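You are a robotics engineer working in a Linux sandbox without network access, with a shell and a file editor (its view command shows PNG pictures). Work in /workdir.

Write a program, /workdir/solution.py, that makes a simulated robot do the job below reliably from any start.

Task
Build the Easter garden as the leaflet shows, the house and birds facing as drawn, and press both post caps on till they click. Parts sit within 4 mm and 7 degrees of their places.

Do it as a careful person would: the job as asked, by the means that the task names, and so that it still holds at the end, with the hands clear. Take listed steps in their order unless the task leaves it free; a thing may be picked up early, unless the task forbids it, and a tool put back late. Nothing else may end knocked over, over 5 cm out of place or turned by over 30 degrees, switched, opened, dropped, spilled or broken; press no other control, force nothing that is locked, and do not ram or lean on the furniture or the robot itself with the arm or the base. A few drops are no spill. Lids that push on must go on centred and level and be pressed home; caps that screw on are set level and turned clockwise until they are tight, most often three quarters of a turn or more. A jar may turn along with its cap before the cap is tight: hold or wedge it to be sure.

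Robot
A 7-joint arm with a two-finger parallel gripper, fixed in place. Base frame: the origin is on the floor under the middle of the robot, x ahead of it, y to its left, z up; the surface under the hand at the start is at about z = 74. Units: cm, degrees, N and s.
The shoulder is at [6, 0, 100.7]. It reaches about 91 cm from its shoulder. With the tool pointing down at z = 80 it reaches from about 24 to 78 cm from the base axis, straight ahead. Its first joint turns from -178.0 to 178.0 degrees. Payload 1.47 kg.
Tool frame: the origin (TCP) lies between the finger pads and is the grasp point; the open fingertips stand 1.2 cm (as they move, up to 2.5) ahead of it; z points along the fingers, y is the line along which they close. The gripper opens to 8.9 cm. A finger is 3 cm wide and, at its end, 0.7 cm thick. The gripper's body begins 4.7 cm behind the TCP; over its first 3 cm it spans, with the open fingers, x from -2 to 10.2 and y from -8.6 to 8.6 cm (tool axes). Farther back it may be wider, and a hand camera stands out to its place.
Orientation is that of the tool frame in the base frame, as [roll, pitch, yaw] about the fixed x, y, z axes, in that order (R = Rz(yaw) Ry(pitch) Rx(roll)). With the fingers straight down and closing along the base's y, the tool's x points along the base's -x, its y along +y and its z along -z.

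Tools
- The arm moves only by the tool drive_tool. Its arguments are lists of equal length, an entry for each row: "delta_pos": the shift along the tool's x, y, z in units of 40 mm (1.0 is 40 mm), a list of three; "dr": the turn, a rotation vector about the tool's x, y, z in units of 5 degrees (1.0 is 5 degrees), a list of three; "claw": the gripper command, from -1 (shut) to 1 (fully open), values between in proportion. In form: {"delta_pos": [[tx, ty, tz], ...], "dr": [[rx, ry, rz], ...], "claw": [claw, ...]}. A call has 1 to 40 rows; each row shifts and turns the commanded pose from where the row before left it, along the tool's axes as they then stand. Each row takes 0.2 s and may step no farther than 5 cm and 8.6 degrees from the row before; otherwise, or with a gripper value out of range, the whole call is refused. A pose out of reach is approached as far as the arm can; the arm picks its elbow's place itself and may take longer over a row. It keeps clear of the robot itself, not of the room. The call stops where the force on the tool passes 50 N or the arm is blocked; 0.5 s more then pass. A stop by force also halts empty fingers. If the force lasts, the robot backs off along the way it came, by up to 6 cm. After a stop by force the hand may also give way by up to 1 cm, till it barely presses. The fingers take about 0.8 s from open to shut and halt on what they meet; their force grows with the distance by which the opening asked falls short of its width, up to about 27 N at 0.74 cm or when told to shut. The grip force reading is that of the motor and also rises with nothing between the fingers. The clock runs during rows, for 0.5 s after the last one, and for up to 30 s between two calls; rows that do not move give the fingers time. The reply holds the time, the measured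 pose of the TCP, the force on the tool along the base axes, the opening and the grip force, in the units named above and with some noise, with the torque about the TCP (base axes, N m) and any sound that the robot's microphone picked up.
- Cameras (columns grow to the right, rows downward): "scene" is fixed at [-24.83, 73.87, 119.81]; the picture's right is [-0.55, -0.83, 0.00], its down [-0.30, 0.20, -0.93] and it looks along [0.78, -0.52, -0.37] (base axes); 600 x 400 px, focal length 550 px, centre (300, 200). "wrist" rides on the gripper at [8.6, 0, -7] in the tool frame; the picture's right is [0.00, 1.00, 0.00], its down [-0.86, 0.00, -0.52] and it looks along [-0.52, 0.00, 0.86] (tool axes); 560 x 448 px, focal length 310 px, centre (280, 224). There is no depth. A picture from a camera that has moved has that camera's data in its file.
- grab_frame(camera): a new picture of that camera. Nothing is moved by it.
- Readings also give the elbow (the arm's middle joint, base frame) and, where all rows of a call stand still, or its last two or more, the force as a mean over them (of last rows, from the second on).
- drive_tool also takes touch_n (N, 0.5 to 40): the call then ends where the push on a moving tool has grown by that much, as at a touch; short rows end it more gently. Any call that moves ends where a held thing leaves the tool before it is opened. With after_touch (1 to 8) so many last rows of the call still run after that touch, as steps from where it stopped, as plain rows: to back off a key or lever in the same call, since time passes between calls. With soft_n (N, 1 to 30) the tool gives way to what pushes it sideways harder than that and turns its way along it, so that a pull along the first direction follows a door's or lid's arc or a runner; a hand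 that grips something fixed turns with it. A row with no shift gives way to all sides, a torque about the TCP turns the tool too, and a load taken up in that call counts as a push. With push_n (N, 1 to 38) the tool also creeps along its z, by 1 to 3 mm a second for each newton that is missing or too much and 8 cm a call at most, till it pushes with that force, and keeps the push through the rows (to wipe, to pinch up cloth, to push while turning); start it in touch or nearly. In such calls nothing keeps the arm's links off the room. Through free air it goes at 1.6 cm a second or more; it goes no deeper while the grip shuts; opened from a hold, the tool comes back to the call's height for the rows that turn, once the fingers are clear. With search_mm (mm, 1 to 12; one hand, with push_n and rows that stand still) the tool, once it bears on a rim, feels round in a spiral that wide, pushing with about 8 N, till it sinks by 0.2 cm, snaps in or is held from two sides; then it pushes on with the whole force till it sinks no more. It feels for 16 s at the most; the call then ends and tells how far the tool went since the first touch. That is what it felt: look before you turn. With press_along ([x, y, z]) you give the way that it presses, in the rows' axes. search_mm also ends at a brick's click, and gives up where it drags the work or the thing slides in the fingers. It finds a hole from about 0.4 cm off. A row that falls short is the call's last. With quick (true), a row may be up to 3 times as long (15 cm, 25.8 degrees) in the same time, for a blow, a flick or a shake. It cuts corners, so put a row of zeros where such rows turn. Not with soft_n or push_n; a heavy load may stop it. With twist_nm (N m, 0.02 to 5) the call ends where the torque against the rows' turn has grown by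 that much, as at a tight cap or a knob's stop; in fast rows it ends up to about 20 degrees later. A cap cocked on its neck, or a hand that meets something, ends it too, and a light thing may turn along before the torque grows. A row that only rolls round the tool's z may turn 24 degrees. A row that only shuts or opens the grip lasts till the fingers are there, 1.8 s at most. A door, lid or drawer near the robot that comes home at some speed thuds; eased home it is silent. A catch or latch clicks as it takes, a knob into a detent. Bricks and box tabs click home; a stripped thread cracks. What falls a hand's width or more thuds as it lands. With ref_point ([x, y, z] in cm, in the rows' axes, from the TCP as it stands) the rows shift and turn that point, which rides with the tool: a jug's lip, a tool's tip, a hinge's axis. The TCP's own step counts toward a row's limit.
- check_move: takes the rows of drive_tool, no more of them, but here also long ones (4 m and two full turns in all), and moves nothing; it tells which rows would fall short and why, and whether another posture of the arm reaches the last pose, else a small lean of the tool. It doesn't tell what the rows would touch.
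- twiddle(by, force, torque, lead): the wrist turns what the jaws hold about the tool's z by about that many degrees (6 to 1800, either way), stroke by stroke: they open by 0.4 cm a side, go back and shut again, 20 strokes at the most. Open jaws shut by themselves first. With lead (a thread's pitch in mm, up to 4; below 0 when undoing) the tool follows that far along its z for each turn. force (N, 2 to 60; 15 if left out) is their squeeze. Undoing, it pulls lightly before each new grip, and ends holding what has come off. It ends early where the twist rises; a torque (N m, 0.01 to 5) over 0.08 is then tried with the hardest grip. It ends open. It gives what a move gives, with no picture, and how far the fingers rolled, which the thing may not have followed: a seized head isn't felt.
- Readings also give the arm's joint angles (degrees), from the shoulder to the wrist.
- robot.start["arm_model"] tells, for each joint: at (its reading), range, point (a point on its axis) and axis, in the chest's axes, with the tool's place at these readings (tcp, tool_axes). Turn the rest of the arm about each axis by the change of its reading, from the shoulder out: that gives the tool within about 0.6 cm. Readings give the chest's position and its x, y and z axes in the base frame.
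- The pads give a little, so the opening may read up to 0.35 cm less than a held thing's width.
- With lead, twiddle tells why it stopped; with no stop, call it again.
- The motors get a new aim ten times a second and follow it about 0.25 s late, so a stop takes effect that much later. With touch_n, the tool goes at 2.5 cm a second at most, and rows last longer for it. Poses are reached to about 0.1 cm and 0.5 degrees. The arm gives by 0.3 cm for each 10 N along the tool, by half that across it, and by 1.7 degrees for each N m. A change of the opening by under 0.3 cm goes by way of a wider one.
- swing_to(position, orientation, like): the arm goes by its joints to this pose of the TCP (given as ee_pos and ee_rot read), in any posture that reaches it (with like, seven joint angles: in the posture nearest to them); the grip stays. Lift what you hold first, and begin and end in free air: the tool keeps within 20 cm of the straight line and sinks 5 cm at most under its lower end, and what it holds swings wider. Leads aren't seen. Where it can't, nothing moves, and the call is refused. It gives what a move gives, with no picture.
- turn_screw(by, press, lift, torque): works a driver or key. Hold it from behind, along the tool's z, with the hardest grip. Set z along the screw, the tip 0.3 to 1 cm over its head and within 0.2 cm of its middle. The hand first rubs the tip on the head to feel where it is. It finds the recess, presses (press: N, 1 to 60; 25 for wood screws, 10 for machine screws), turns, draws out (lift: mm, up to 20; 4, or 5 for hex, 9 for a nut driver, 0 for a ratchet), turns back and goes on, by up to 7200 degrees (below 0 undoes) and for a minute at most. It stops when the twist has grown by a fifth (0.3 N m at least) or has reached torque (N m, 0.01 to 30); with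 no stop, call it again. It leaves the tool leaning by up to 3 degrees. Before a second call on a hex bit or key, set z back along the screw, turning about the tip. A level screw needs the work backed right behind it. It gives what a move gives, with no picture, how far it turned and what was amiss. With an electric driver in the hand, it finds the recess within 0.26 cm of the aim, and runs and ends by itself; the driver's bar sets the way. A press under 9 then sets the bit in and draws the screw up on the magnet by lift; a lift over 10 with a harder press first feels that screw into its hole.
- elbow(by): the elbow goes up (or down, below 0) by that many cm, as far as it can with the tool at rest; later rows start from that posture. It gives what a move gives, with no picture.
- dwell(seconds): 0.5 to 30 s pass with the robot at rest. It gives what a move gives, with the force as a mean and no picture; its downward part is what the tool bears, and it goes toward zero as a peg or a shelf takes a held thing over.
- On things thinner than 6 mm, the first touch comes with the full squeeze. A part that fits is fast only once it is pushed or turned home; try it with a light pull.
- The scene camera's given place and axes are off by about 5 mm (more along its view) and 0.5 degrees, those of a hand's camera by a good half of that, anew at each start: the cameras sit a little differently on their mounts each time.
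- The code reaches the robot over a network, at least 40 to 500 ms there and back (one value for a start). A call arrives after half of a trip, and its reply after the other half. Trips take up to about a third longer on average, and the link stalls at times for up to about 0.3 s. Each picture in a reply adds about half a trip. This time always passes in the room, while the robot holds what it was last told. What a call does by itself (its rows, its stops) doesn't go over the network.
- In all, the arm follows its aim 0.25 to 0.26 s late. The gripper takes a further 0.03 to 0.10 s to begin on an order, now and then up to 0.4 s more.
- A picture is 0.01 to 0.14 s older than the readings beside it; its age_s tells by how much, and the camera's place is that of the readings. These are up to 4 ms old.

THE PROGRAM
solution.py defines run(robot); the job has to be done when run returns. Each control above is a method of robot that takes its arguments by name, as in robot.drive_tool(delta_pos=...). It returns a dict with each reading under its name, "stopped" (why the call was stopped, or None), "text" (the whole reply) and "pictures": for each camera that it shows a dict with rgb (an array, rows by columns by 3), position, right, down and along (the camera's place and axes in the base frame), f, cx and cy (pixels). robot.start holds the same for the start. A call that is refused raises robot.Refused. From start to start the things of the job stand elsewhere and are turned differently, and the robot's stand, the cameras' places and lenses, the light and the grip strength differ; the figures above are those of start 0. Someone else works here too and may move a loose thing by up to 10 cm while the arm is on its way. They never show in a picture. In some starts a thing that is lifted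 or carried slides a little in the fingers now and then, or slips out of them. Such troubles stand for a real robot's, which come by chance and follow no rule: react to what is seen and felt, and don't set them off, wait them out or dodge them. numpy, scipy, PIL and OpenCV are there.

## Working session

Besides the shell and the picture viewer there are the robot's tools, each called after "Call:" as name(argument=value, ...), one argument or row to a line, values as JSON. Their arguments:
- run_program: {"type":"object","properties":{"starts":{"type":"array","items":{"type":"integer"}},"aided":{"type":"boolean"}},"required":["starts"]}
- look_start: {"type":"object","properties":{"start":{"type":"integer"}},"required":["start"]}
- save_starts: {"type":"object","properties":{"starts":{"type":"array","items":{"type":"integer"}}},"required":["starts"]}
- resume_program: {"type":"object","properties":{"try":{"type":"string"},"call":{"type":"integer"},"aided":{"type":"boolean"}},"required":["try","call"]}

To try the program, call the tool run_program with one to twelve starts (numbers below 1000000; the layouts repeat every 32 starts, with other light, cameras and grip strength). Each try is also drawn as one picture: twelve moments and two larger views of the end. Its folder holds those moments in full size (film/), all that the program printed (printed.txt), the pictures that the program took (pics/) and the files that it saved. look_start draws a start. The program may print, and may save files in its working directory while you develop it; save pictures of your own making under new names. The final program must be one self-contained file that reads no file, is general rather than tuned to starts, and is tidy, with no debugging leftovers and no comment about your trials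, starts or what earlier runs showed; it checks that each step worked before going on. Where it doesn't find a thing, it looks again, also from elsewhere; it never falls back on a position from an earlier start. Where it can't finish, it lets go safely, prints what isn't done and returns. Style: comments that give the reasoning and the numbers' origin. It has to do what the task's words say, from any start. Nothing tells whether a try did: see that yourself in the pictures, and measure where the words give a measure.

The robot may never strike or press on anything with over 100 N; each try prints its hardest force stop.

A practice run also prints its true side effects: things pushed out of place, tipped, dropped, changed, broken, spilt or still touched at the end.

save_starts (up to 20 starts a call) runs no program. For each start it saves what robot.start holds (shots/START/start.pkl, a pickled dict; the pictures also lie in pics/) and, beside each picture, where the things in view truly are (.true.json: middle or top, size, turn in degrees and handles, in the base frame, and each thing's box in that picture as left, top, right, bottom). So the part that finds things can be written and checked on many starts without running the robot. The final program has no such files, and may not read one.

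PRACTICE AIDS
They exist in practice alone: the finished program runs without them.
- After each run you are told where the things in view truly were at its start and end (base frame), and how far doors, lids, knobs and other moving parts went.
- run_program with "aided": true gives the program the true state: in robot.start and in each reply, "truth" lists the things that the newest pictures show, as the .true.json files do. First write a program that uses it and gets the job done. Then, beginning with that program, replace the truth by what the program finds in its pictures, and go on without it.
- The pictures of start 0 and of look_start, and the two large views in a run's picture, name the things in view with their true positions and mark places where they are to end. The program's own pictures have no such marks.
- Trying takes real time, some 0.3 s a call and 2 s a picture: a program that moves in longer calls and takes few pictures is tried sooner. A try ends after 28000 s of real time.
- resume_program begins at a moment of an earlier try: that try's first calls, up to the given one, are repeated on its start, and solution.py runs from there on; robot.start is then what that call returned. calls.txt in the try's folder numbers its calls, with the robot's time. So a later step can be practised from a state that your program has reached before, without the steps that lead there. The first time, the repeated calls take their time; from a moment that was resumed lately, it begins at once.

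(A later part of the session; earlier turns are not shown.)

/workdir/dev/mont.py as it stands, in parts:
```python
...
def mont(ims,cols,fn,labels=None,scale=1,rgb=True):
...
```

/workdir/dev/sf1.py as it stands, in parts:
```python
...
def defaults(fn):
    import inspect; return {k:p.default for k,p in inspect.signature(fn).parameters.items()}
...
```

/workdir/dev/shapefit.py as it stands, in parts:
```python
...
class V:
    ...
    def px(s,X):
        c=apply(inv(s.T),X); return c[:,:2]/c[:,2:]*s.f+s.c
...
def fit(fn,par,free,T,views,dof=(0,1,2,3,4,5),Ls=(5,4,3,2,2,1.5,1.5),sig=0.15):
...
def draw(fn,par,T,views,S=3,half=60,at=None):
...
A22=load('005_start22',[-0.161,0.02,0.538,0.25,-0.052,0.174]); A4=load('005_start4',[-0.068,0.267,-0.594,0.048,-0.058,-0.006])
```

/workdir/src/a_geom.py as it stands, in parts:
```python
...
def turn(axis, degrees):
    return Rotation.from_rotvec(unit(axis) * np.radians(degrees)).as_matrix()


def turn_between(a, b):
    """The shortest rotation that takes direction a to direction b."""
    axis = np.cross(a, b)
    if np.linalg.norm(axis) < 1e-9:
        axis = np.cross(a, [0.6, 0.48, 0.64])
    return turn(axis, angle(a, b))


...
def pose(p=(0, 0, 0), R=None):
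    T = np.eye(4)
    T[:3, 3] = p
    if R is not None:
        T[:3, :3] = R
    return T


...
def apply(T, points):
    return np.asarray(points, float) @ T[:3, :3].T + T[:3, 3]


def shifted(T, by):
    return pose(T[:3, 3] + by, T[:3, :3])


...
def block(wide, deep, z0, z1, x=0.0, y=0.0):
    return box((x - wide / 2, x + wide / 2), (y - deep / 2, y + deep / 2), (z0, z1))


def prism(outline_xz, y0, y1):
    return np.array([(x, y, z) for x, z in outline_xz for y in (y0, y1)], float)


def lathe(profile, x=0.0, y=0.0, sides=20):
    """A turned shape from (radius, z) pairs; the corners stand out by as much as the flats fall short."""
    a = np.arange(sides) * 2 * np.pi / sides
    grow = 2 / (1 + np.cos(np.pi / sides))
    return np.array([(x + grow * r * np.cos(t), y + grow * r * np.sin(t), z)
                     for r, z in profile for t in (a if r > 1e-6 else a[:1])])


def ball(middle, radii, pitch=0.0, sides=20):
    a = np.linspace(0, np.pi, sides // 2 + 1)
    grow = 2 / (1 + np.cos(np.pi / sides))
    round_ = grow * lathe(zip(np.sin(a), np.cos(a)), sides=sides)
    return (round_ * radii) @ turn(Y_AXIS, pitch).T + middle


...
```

View /workdir/v/a.png

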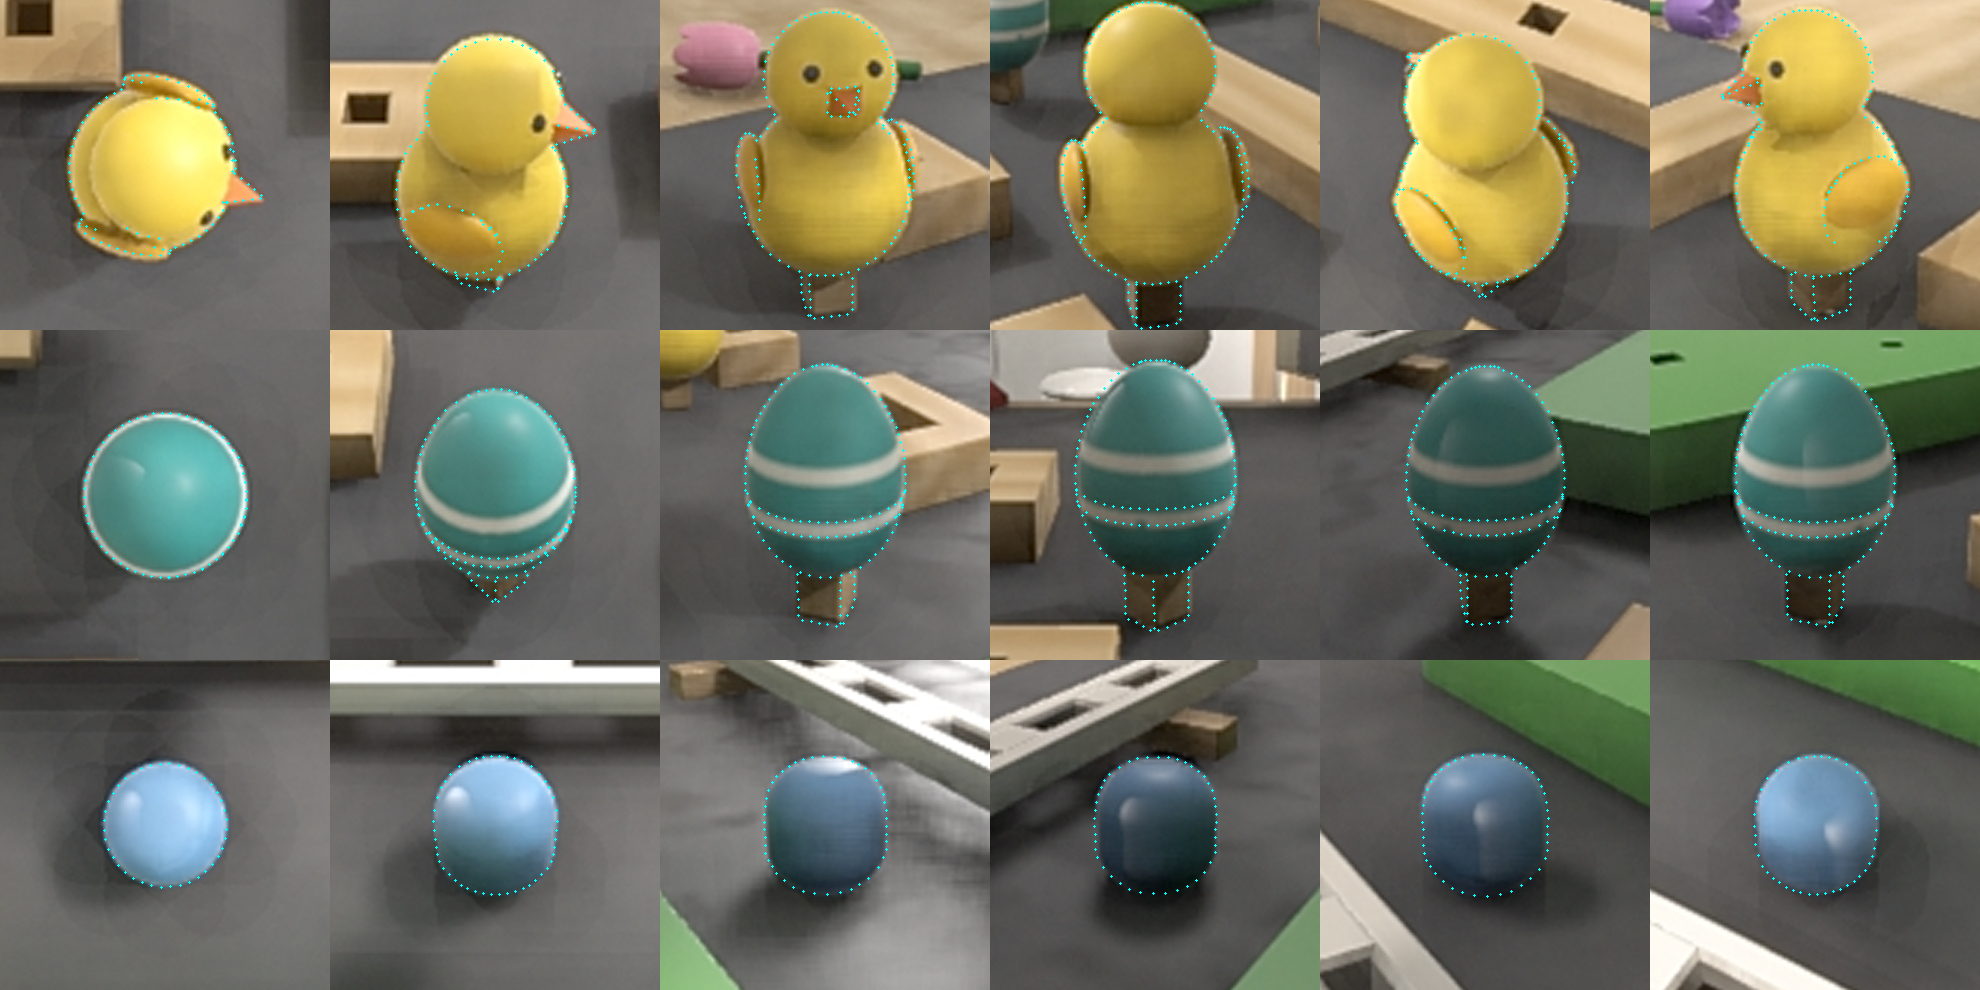

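```bash
cd /workdir/dev; cat > sf2.py <<'EOF'
from sf1 import *
vs=[A22[i] for i in (33,34,35,38,39,40)]
par=defaults(chick); par.update({'pw': 0.747, 'bz': 2.277, 'br': 1.416, 'brz': 1.436, 'hx': 0.235, 'hz': 4.358, 'hr': 1.034, 'hrz': 1.046,'wx':-.2,'wy':1.38,'wz':2.5,'wa':.8,'wb':.2,'wc':.58,'k0': 1.213, 'k1': 1.814, 'kz': 4.321, 'kw': 0.243, 'kh': 0.221,'ex':1.08,'ey':.5,'ez':4.65,'er':.14})
T=pose((39.4,-46.7,74.6),turn(UP,72.5))
par,T=fit(chick,par,list(par),T,vs,dof=(0,1,5),Ls=(2.5,2,2,1.5,1.5)); ims=draw(chick,par,T,vs,half=55)
def egg(pw=.75,z0=.83,zm=2.5,z1=4.43,r=1.3,k=0.06,s1=1.95,s2=2.9,sw=.25,sw2=.28):
    def rad(z):
        t=np.clip(np.where(z<zm,(zm-z)/(zm-z0),(z-zm)/(z1-zm)),0,1); return r*np.sqrt(1-t*t)*(1-k*t*t*(z>zm))
    a=np.linspace(0,np.pi/2,8); z=np.r_[zm-(zm-z0)*np.cos(a)[:-1],zm+(z1-zm)*np.sin(a)]; R=rad(z); R[[0,-1]]=0
    return [(block(pw,pw,0,1.1),'wood'),(lathe(zip(R,z)),'t'),*[(lathe([(rad(np.array(q))+.015,q) for q in (s-w/2,s+w/2)]),'w') for s,w in ((s1,sw),(s2,sw2))]]
vs=[A22[i] for i in (41,42,43,44,45,46)]
par=defaults(egg); T=pose((40.8,-35.68,74.6),turn(UP,42))
par,T=fit(egg,par,list(par),T,vs,dof=(0,1,5),Ls=(3,2,2,1.5,1.5)); ims+=draw(egg,par,T,vs,half=55)[2:4]
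def hen(pw=.75,o0=.9,o1=1.4,or0=.75,or1=.85,bx=0.,bz=2.6,ba=1.8,bb=1.2,bc=1.35,hx=1.35,hz=4.55,hr=.85,hc=1.05,c0=.95,c1=1.85,cz=6.2,cw=.15,k0=2.1,k1=2.75,kz=4.7,kw=.2,t0=-1.,t1=-1.55,t2=-2.2,t3=-1.9,tz0=3.5,tz1=2.9,tz2=4.,tz3=4.5,tw=.25,tw0=.4,ex=1.7,ey=.72,ez=4.85):
    return [(block(pw,pw,0,1.1),'wood'),(lathe([(or0,o0),(or1,o1)]),'o'),(ball((bx,0,bz),(ba,bb,bc)),'w'),(ball((hx,0,hz),(hr,hr,hc)),'w'),
      (box((c0,c1),(-cw,cw),(5.3,cz)),'r'),(np.vstack([box([k0],(-kw,kw),(kz-kw,kz+kw)),[[k1,0,kz]]]),'o'),
      (np.vstack([prism([(t0,tz0),(t1,tz1)],-tw0,tw0),prism([(t2,tz2),(t3,tz3)],-tw,tw)]),'w'),*[(ball((ex,s*ey,ez),.13,0,8),'k') for s in (1,-1)]]
vs=[A4[i] for i in (35,36,37,41,42)]
par=defaults(hen); T=pose((48.15,-56.6,74.0),turn(UP,-2))
par,T=fit(hen,par,list(par),T,vs,dof=(0,1,5)); ims+=draw(hen,par,T,vs,half=55)
def house(w=4.8,d=4.,z0=1.,z1=5.8,pw=1.,pz=6.8,dw=.85,dz=3.3,d0=1.05):
    a=np.linspace(0,np.pi,7)
    return [(block(2.2,1.,0,1.1),'wood'),(block(w,d,z0,z1),'c'),(block(pw,pw,5.5,pz),'wood'),(prism([(-dw,d0),(dw,d0)]+[(dw*np.cos(t),dz-dw+dw*np.sin(t)) for t in a],-d/2-.02,0),'k')]
vs=[A4[i] for i in (11,12,13,14,15,16)]
par=defaults(house); T=pose((29.3,-30.9,74.6),turn(UP,-37))
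par,T=fit(house,par,list(par),T,vs,dof=(0,1,5)); ims+=draw(house,par,T,vs,half=82,S=2)[1:]
def roof(w=3.1,d=2.4,e=.3,h=2.8,w0=3.1): return [(prism([(-w0,0),(w0,0),(w,e),(0,h),(-w,e)],-d,d),'r')]
vs=[A4[i] for i in (19,20,21,22,24,25)]
par=defaults(roof); T=pose((32.6,-49.4,74.6),turn(UP,-146))
par,T=fit(roof,par,list(par),T,vs,dof=(0,1,5)); ims+=draw(roof,par,T,vs,half=82,S=2)[1:4]
def tulip(sr=.28,z0=4.6,r0=.35,r1=.75,r2=.98,r3=1.05,r4=.98,r5=.75):
    return [(lathe([(sr,0),(sr,4.8)],sides=12),'g'),(lathe([(r0,z0),(r1,4.85),(r2,5.3),(r3,5.8),(r4,6.4),(r5,7.1)]),'r')]
vs=[A4[i] for i in (27,28,29,33,34)]
par=defaults(tulip); R=turn(UP,21-90)@turn(X_AXIS,0)
best=None
c=np.array([53.2,-45.8,75.3]); 
for name,ax in (('a',21-90),):
    a=np.array([np.cos(np.radians(ax))*.992,np.sin(np.radians(ax))*.992,.12]); T=pose(c-3.6*a,turn_between(UP,a))
par,T=fit(tulip,par,list(par),T,vs,dof=(0,1,2,3,4,5),Ls=(8,6,4,3,2,2,1.5)); ims+=draw(tulip,par,T,vs,half=82,S=2)[:3]
print(apply(T,[0,0,3.6]),T[:3,2])
mont(ims,6,'../v/a.png')
EOF
time python3 sf2.py
```

```text
chick med 0.28 pos [ 39.405 -46.701  74.6  ] [ 0.     0.    72.764] {'pw': 0.775, 'bz': 2.282, 'br': 1.414, 'brz': 1.445, 'hx': 0.242, 'hz': 4.36, 'hr': 1.039, 'hrz': 1.045, 'wx': -0.091, 'wy': 1.311, 'wz': 2.621, 'wa': 0.787, 'wb': 0.198, 'wc': 0.662, 'wp': 0.196, 'k0': 1.213, 'k1': 1.819, 'kz': 4.323, 'kw': 0.238, 'kh': 0.22, 'ex': 0.992, 'ey': 0.477, 'ez': 4.732, 'er': 0.152}
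egg med 0.16 pos [ 40.803 -35.677  74.6  ] [ 0.     0.    40.965] {'pw': 0.758, 'z0': 0.834, 'zm': 2.49, 'z1': 4.428, 'r': 1.299, 'k': 0.023, 's1': 1.884, 's2': 2.736, 'sw': 0.425, 'sw2': 0.458}
hen med 0.2 pos [ 48.278 -56.57   74.   ] [ 0.     0.    -2.203] {'pw': 0.787, 'o0': 1.049, 'o1': 1.755, 'or0': 0.86, 'or1': 1.014, 'bx': -0.004, 'bz': 2.746, 'ba': 1.992, 'bb': 1.301, 'bc': 1.432, 'hx': 1.208, 'hz': 4.414, 'hr': 0.88, 'hc': 1.276, 'c0': 0.755, 'c1': 1.677, 'cz': 6.103, 'cw': 0.142, 'k0': 1.969, 'k1': 2.623, 'kz': 4.822, 'kw': 0.232, 't0': -1.001, 't1': -1.814, 't2': -2.264, 't3': -2.138, 'tz0': 4.089, 'tz1': 2.871, 'tz2': 4.415, 'tz3': 4.653, 'tw': 0.284, 'tw0': 0.342, 'ex': 1.62, 'ey': 0.649, 'ez': 4.743}
house med 0.28 pos [ 29.344 -30.906  74.6  ] [  0.      0.    -36.609] {'w': 4.775, 'd': 4.003, 'z0': 1.088, 'z1': 5.66, 'pw': 0.992, 'pz': 6.733, 'dw': 0.894, 'dz': 3.987, 'd0': 1.113}
roof med 0.27 pos [ 32.658 -49.371  74.6  ] [   0.       0.    -146.173] {'w': 3.099, 'd': 2.381, 'e': 0.394, 'h': 2.72, 'w0': 3.093}Traceback (most recent call last):
  File "/workdir/dev/sf2.py", line 39, in <module>
    par,T=fit(tulip,par,list(par),T,vs,dof=(0,1,2,3,4,5),Ls=(8,6,4,3,2,2,1.5)); ims+=draw(tulip,par,T,vs,half=82,S=2)[:3]
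          ~~~^^^^^^^^^^^^^^^^^^^^^^^^^^^^^^^^^^^^^^^^^^^^^^^^^^^^^^^^^^^^^^^^^
  File "/workdir/dev/shapefit.py", line 56, in fit
    s=least_squares(res,np.r_[np.zeros(len(dof)),[par[k] for k in free]],loss='cauchy',f_scale=max(0.3,L/5),max_nfev=12)
    return func(*args, **kwargs)
    result = trf(vector_fun.fun, vector_fun.jac, x0, f0, J0, lb, ub, ftol, xtol,
                 gtol, max_nfev, x_scale, loss_function, tr_solver,
                 tr_options.copy(), verbose, callback=callback_wrapped)
    return trf_no_bounds(
        fun, jac, x0, f0, J0, ftol, xtol, gtol, max_nfev, x_scale,
        loss_function, tr_solver, tr_options, verbose, callback=callback)
    f_new = fun(x_new)
    self._update_fun()
    ~~~~~~~~~~~~~~~~^^
    self.f = self.fun_wrapped(xp_copy(self.x))
             ~~~~~~~~~~~~~~~~^^^^^^^^^^^^^^^^^
    return np.atleast_1d(self.fun(x))
                         ~~~~~~~~^^^
    return self.f(x, *self.args, **self.kwargs)
           ~~~~~~^^^^^^^^^^^^^^^^^^^^^^^^^^^^^^
  File "/workdir/dev/shapefit.py", line 55, in res
    return np.concatenate([((v.px(apply(T1,pts(P,A)))-q)*A[:,4:6]).sum(1)*w for v,A,q,w in D]+[[(p[k]-par0[k])/sig*0.3 for k in free]])
                                           ~~~^^^^^
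  File "/workdir/dev/shapefit.py", line 34, in pts
    k=A[:,0].astype(int); return P[off[k]+A[:,1].astype(int)]*(1-A[:,3:4])+P[off[k]+A[:,2].astype(int)]*A[:,3:4]
                                 ~^^^^^^^^^^^^^^^^^^^^^^^^^^^
IndexError: index 135 is out of bounds for axis 0 with size 125

real	0m7.898s
user	0m14.697s
sys	0m0.344s
```

View /workdir/v/a.png

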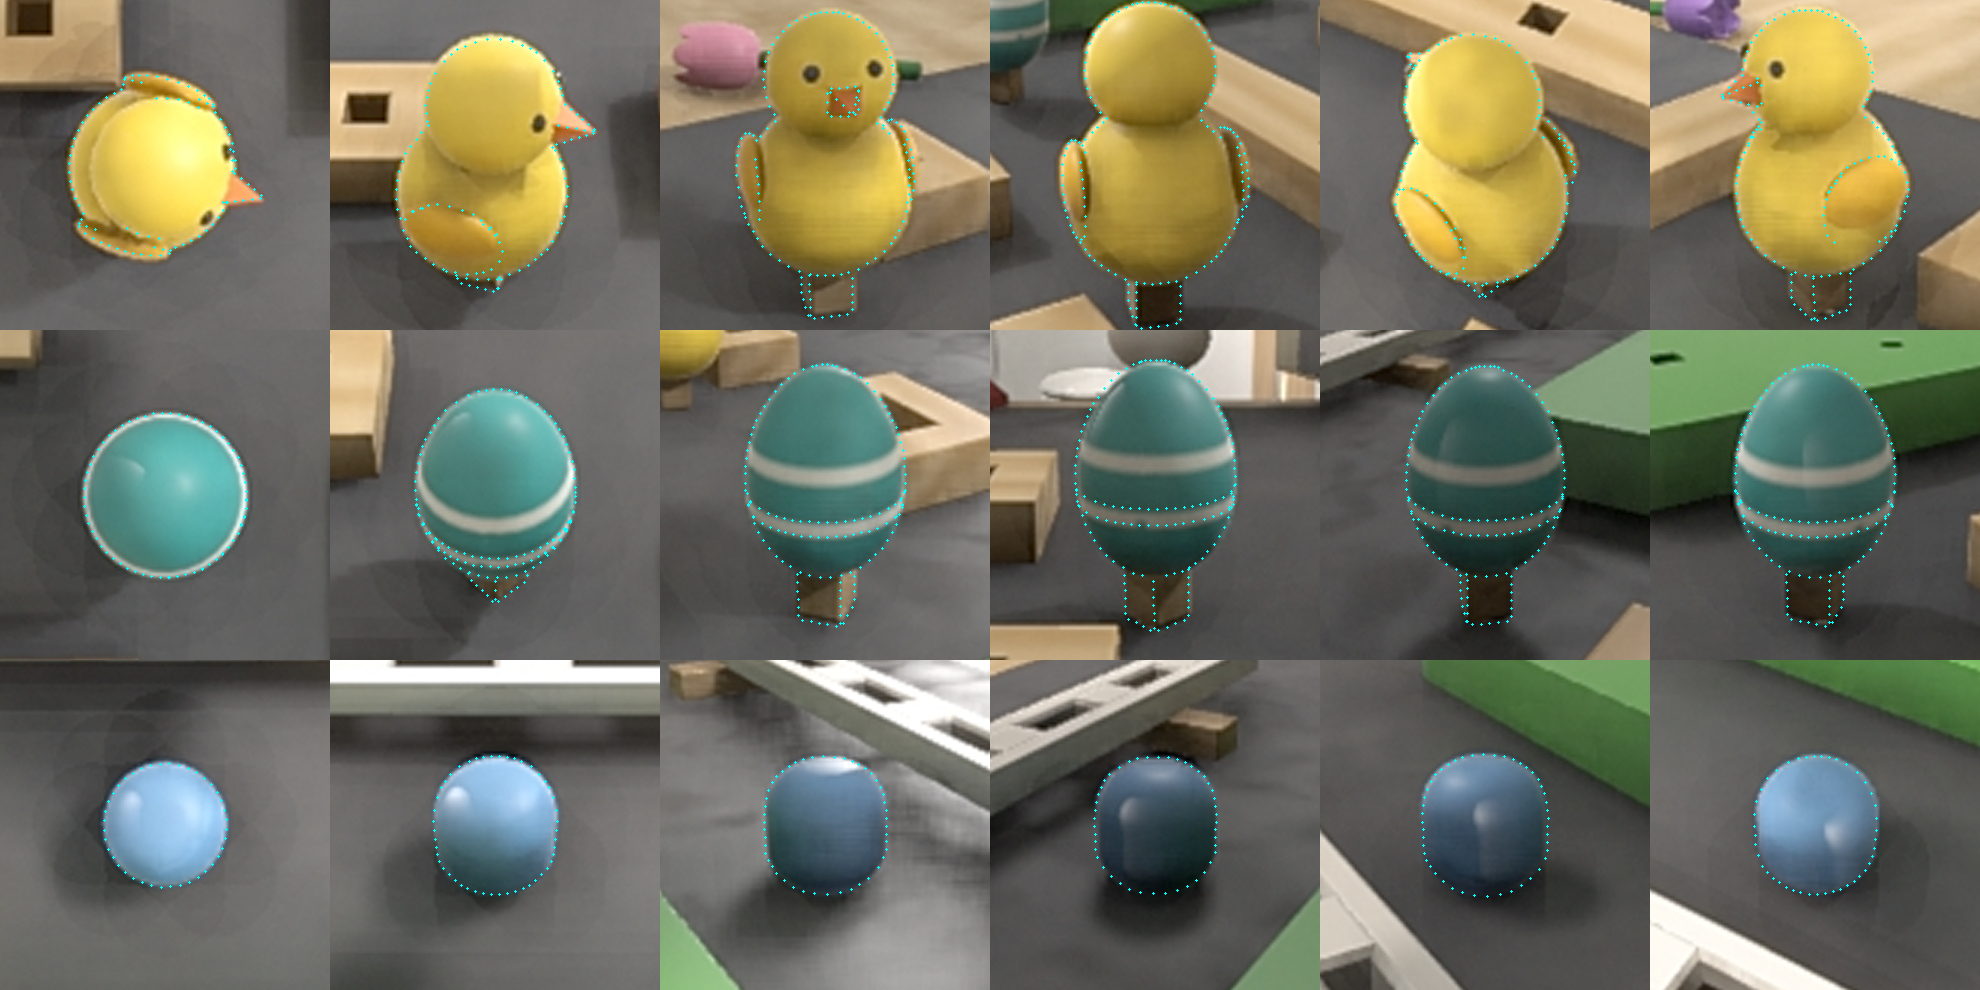

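```bash
cd /workdir/dev; python3 - <<'EOF'
s=open('sf2.py').read()
s=s.replace("par,T=fit(tulip,par,list(par),T,vs,dof=(0,1,2,3,4,5),Ls=(8,6,4,3,2,2,1.5))","par,T=fit(tulip,par,[],T,vs,dof=(0,1,2,3,4,5),Ls=(6,4,3));par,T=fit(tulip,par,['sr','z0','r1','r2','r3','r4','r5'],T,vs,dof=(0,1,2,3,4,5),Ls=(3,2,2,1.5))")
s=s.replace("'wx':-.2,'wy':1.38,'wz':2.5,'wa':.8,'wb':.2,'wc':.58","'wx':-.2,'wy':1.33,'wz':2.55,'wa':.85,'wb':.22,'wc':.6,'wp':.2").replace("s1=1.95,s2=2.9,sw=.25,sw2=.28","s1=1.99,s2=2.84,sw=.22,sw2=.25").replace("vs,dof=(0,1,5),Ls=(3,2,2,1.5,1.5))","vs,dof=(0,1,5),Ls=(1.5,1.5))")
s=s.replace("mont(ims,6,'../v/a.png')","mont(ims[::1],6,'../v/a.png',scale=0.85)")
open('sf2.py','w').write(s)
EOF
python3 sf2.py
```

```text
chick med 0.26 pos [ 39.398 -46.697  74.6  ] [ 0.    0.   72.12] {'pw': 0.746, 'bz': 2.279, 'br': 1.416, 'brz': 1.439, 'hx': 0.239, 'hz': 4.358, 'hr': 1.036, 'hrz': 1.045, 'wx': -0.079, 'wy': 1.294, 'wz': 2.62, 'wa': 0.811, 'wb': 0.2, 'wc': 0.66, 'wp': 0.166, 'k0': 1.204, 'k1': 1.837, 'kz': 4.325, 'kw': 0.231, 'kh': 0.218, 'ex': 0.993, 'ey': 0.473, 'ez': 4.736, 'er': 0.149}
egg med 0.16 pos [ 40.804 -35.678  74.6  ] [ 0.     0.    41.532] {'pw': 0.757, 'z0': 0.833, 'zm': 2.493, 'z1': 4.428, 'r': 1.298, 'k': 0.023, 's1': 1.943, 's2': 2.777, 'sw': 0.306, 'sw2': 0.374}
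hen med 0.2 pos [ 48.278 -56.57   74.   ] [ 0.     0.    -2.203] {'pw': 0.787, 'o0': 1.049, 'o1': 1.755, 'or0': 0.86, 'or1': 1.014, 'bx': -0.004, 'bz': 2.746, 'ba': 1.992, 'bb': 1.301, 'bc': 1.432, 'hx': 1.208, 'hz': 4.414, 'hr': 0.88, 'hc': 1.276, 'c0': 0.755, 'c1': 1.677, 'cz': 6.103, 'cw': 0.142, 'k0': 1.969, 'k1': 2.623, 'kz': 4.822, 'kw': 0.232, 't0': -1.001, 't1': -1.814, 't2': -2.264, 't3': -2.138, 'tz0': 4.089, 'tz1': 2.871, 'tz2': 4.415, 'tz3': 4.653, 'tw': 0.284, 'tw0': 0.342, 'ex': 1.62, 'ey': 0.649, 'ez': 4.743}
house med 0.28 pos [ 29.344 -30.906  74.6  ] [  0.      0.    -36.609] {'w': 4.775, 'd': 4.003, 'z0': 1.088, 'z1': 5.66, 'pw': 0.992, 'pz': 6.733, 'dw': 0.894, 'dz': 3.987, 'd0': 1.113}
roof med 0.27 pos [ 32.658 -49.371  74.6  ] [   0.       0.    -146.173] {'w': 3.099, 'd': 2.381, 'e': 0.394, 'h': 2.72, 'w0': 3.093}
tulip med 0.38 pos [ 52.084 -42.656  74.889] [82.344 21.871 16.648] {}
tulip med 0.16 pos [ 52.087 -42.67   74.859] [82.463 15.784 17.538] {'sr': 0.31, 'z0': 4.602, 'r1': 0.817, 'r2': 1.025, 'r3': 1.073, 'r4': 1.031, 'r5': 0.892}
[ 53.285 -46.035  75.313] [ 0.333 -0.935  0.126]
```

View /workdir/v/a.png

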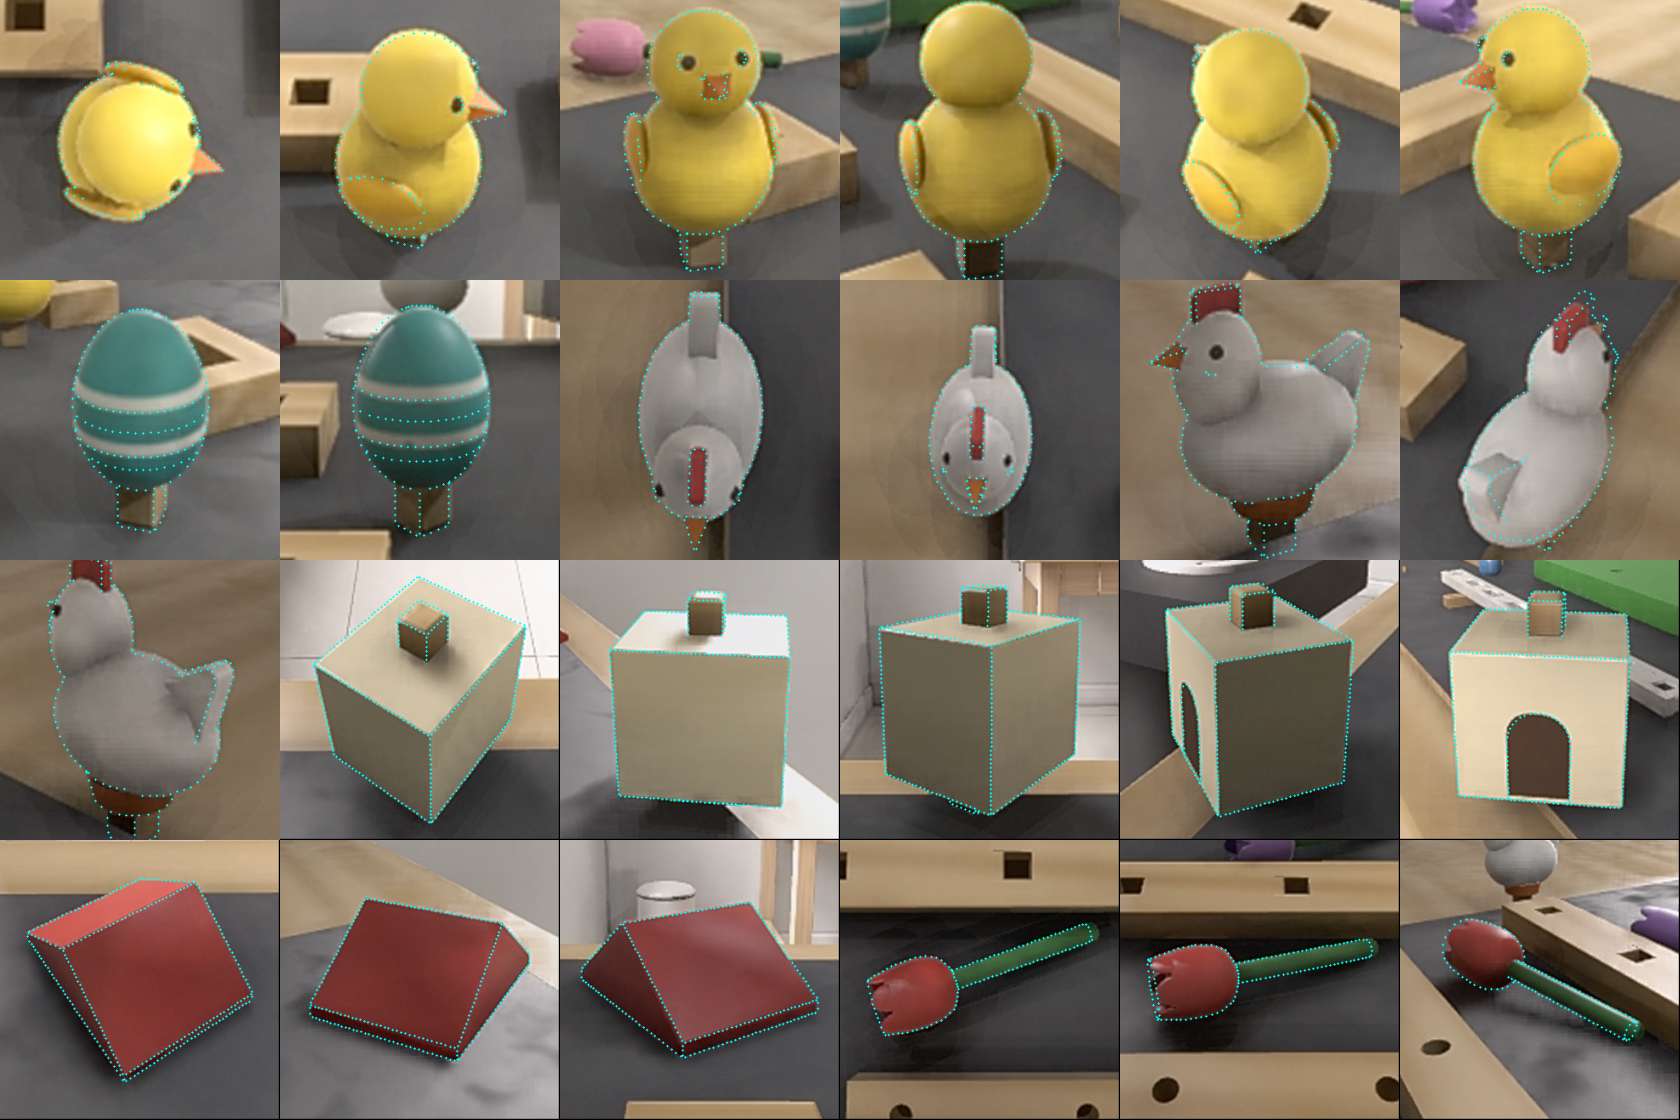

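```bash
cd /workdir/dev; cat > sf3.py <<'EOF'
from sf1 import *
ims=[]
def egg(pw=.75,z0=.83,zm=2.5,z1=4.43,r=1.3,k=0.03,s1=2.24,s2=3.1,sw=.22,sw2=.25):
    def rad(z):
        t=np.clip(np.where(z<zm,(zm-z)/(zm-z0),(z-zm)/(z1-zm)),0,1); return r*np.sqrt(1-t*t)*(1-k*t*t*(z>zm))
    a=np.linspace(0,np.pi/2,8); z=np.r_[zm-(zm-z0)*np.cos(a)[:-1],zm+(z1-zm)*np.sin(a)]; R=rad(z); R[[0,-1]]=0
    return [(block(pw,pw,0,1.1),'wood'),(lathe(zip(R,z)),'t'),*[(lathe([(rad(np.array(q))+.015,q) for q in (s-w/2,s+w/2)]),'w') for s,w in ((s1,sw),(s2,sw2))]]
vs=[A22[i] for i in (41,42,43,44,45,46)]
par=defaults(egg); T=pose((40.8,-35.68,74.6),turn(UP,42))
par,T=fit(egg,par,list(par),T,vs,dof=(0,1,5),Ls=(1.5,1.5,1.5))
def tulip(sr=.3,z0=4.75,r0=.35,r1=.82,r2=1.02,r3=1.07,r4=1.02,r5=.89,zt=7.2):
    return [(lathe([(sr,0),(sr,5)],sides=12),'g'),(lathe([(r0,z0),(r1,5.03),(r2,5.5),(r3,6.),(r4,6.6),(r5,zt)]),'r')]
vs=[A4[i] for i in (27,28,29,33,34)]
par=defaults(tulip); a=np.array([ 0.333,-0.935,0.126]); T=pose(np.array([ 52.087,-42.67,74.859])-.2*a,turn_between(UP,a))
par,T=fit(tulip,par,['sr','z0','r1','r2','r3','r4','r5','zt'],T,vs,Ls=(2,2,1.5)); print(apply(T,[0,0,3.6]))
K=pose((31,-17,74.6),turn(UP,-90))
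def posts(w=1.6,zs=5.0,pr=.3,zt=6.7,ze=6.5,pe=.2,u0=-28.,u1=-21.5,v=6.5,rw=2.4,r0=-29.7,r1=-19.8,rh=1.2):
    return [(box((r0,r1),(v-rw/2,v+rw/2),(0,rh)),'wood')]+[q for u in (u0,u1) for q in ((block(w,w,rh,zs,u,v),'w'),(lathe([(pr,zs),(pr,ze),(pe,zt)],u,v,12),'wood'))]
vs=[A22[i] for i in (11,12,13,15,16,17,18)]
par=defaults(posts); par,T=fit(posts,par,list(par),K,vs,dof=(),Ls=(6,5,4,3,2,2,1.5),sig=.5); ims+=draw(posts,par,T,vs,half=110,S=2)[4:6]
def pickets(w=1.8,t=.5,zs=6.7,zt=7.9,tw=.1,u=-25.5,v0=14.,v1=21.,rw=1.8,r0=-32.3,r1=-18.7,rh=1.2):
    return [(box((r0,r1),(v-rw/2,v+rw/2),(0,rh)),'wood') for v in (v0,v1)]+[(prism([(x-w/2,rh),(x+w/2,rh),(x+w/2,zs),(x-w/2,zs),(x-tw,zt),(x+tw,zt)],v-t/2,v+t/2),'w') for x in (u-5,u,u+5) for v in (v0,v1)]
vs=[A22[i] for i in (11,12,13,14,15,16,17)]
par=defaults(pickets); par,T=fit(pickets,par,list(par),K,vs,dof=(),Ls=(6,5,4,3,2,2,1.5),sig=.5); ims+=draw(pickets,par,T,vs,half=110,S=2)[2:3]
def rail(L=13.,w=.85,z0=.8,z1=1.6,sw=2.1,sd=.8,hw=.75,hd=.75,hu=12.,p=3.4,su=8.5,sl=4.,sb=1.):
    return [(box((-L,L),(-w,w),(z0,z1)),'w')]+[(block(sw,sd,z1-.01,z1+.005,(i-2.5)*p),'k') for i in range(6)]+[(block(hw,hd,z1-.01,z1+.005,s*hu),'k') for s in (1,-1)]+[(block(sb,sl,0,z0,s*su),'wood') for s in (1,-1)]
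vs=[A22[i] for i in (19,20,22,49,50,51,53,16)]
par=defaults(rail); par,T=fit(rail,par,list(par),K,vs,dof=(0,1,5),Ls=(4,3,2,2,1.5),sig=.5); ims+=draw(rail,par,T,vs,half=110,S=2,at=(-8,0,1))[0:2]
def plate(W=14.,D=7.5,v=15.,h=2.,cr=1.4,pw=.9,ku=1.9,kv=.6,tr=.32,hu=2.4,hv=1.2,bw=.85,f=20.6,t=16.2,m=15.2,c1=10.2,c2=10.4,e=10.6,t0=4.8,tp=3.3,hs=-9.2,hn=-.8,c1u=-4.8,c2u=3.4,eu=9.6,pu=12.,kp=3.4):
    a=np.radians(np.arange(0,91,30)); o=[(sx*(W-cr+cr*np.cos(q)),v+sy*(D-cr+cr*np.sin(q)),z) for q in a for sx in (1,-1) for sy in (1,-1) for z in (0,h)]
    z=(h-.01,h+.003)
    return [(np.array(o),'g')]+[(q,'k') for q in [block(pw,pw,*z,s*pu,f) for s in (1,-1)]+[block(ku,kv,*z,(i-2.5)*kp,f) for i in range(6)]+[lathe([(tr,z[0]),(tr,z[1])],t0+tp*i,t,12) for i in range(3)]+[block(hu,hv,*z,hs,m)]+[block(bw,bw,*z,*c) for c in ((hn,m),(c1u,c1),(c2u,c2),(eu,e))]]
vs=A22[:11]; par=defaults(plate); par,T=fit(plate,par,list(par),K,vs,dof=(5,),Ls=(4,3,2,2,1.5),sig=.5); ims+=draw(plate,par,T,vs,half=110,S=2,at=(-8,18,2))[7:8]
vs=A4[:11]; par=defaults(plate); par,T=fit(plate,par,list(par),shifted(K,(5,0,0)),vs,dof=(5,),Ls=(4,3,2,2,1.5),sig=.5)
# top view of the holders
v=A22[27]; out=[]
for v in (A22[27],A22[31]):
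    U,W=np.meshgrid(np.arange(12,42,1/15),np.arange(27,-3,-1/15)); uv=v.px(apply(K,np.c_[U.ravel(),W.ravel(),np.full(U.size,1.2)])).astype(np.float32).reshape(*U.shape,2)
    im=cv2.remap(v.rgb,uv[...,0],uv[...,1],cv2.INTER_CUBIC)[:440,:440].copy()
    for k in range(15,42,5): cv2.putText(im,str(k),((k-12)*15,430),0,.4,(255,255,0)); im[::4,(k-12)*15]=255
    for k in range(0,27,5): cv2.putText(im,str(k),(2,(27-k)*15),0,.4,(255,255,0)); im[(27-k)*15,::4]=255
    ims.append(im)
mont(ims,4,'../v/a.png')
EOF
python3 sf3.py
```

```text
egg med 0.2 pos [ 40.8   -35.675  74.6  ] [ 0.     0.    41.378] {'pw': 0.757, 'z0': 0.835, 'zm': 2.486, 'z1': 4.43, 'r': 1.299, 'k': 0.037, 's1': 2.228, 's2': 3.093, 'sw': 0.264, 'sw2': 0.259}
tulip med 0.17 pos [ 52.011 -42.458  74.829] [82.44  15.905 17.515] {'sr': 0.31, 'z0': 4.832, 'r1': 0.769, 'r2': 1.019, 'r3': 1.075, 'r4': 1.031, 'r5': 0.908, 'zt': 7.29}
[ 53.209 -45.822  75.284]
posts med 0.32 pos [ 31.  -17.   74.6] [  0.   0. -90.] {'w': 1.57, 'zs': 4.887, 'pr': 0.269, 'zt': 6.671, 'ze': 6.614, 'pe': 0.238, 'u0': -28.03, 'u1': -21.538, 'v': 6.517, 'rw': 2.601, 'r0': -29.82, 'r1': -19.689, 'rh': 1.299}
pickets med 0.29 pos [ 31.  -17.   74.6] [  0.   0. -90.] {'w': 1.816, 't': 0.5, 'zs': 6.698, 'zt': 7.908, 'tw': 0.099, 'u': -25.504, 'v0': 14.006, 'v1': 21.0, 'rw': 2.008, 'r0': -32.522, 'r1': -18.51, 'rh': 1.291}
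rail med 0.23 pos [ 30.994 -16.976  74.6  ] [  0.      0.    -90.079] {'L': 12.979, 'w': 0.859, 'z0': 0.782, 'z1': 1.586, 'sw': 2.089, 'sd': 0.829, 'hw': 0.769, 'hd': 0.786, 'hu': 11.968, 'p': 3.399, 'su': 8.48, 'sl': 4.366, 'sb': 0.975}
plate med 0.18 pos [ 31.  -17.   74.6] [  0.      0.    -90.016] {'W': 14.037, 'D': 7.52, 'v': 15.029, 'h': 1.935, 'cr': 1.347, 'pw': 1.019, 'ku': 1.834, 'kv': 0.532, 'tr': 0.309, 'hu': 2.436, 'hv': 1.234, 'bw': 0.825, 'f': 20.636, 't': 16.215, 'm': 15.235, 'c1': 10.214, 'c2': 10.408, 'e': 10.602, 't0': 4.799, 'tp': 3.303, 'hs': -9.226, 'hn': -0.814, 'c1u': -4.828, 'c2u': 3.39, 'eu': 9.594, 'pu': 12.023, 'kp': 3.408}
plate med 0.21 pos [ 36.  -17.   74.6] [  0.      0.    -89.921] {'W': 14.021, 'D': 7.524, 'v': 15.063, 'h': 2.019, 'cr': 1.313, 'pw': 1.031, 'ku': 1.843, 'kv': 0.529, 'tr': 0.313, 'hu': 2.446, 'hv': 1.239, 'bw': 0.832, 'f': 20.67, 't': 16.269, 'm': 15.241, 'c1': 10.232, 'c2': 10.451, 'e': 10.659, 't0': 4.833, 'tp': 3.314, 'hs': -9.196, 'hn': -0.781, 'c1u': -4.774, 'c2u': 3.438, 'eu': 9.657, 'pu': 12.026, 'kp': 3.408}
```

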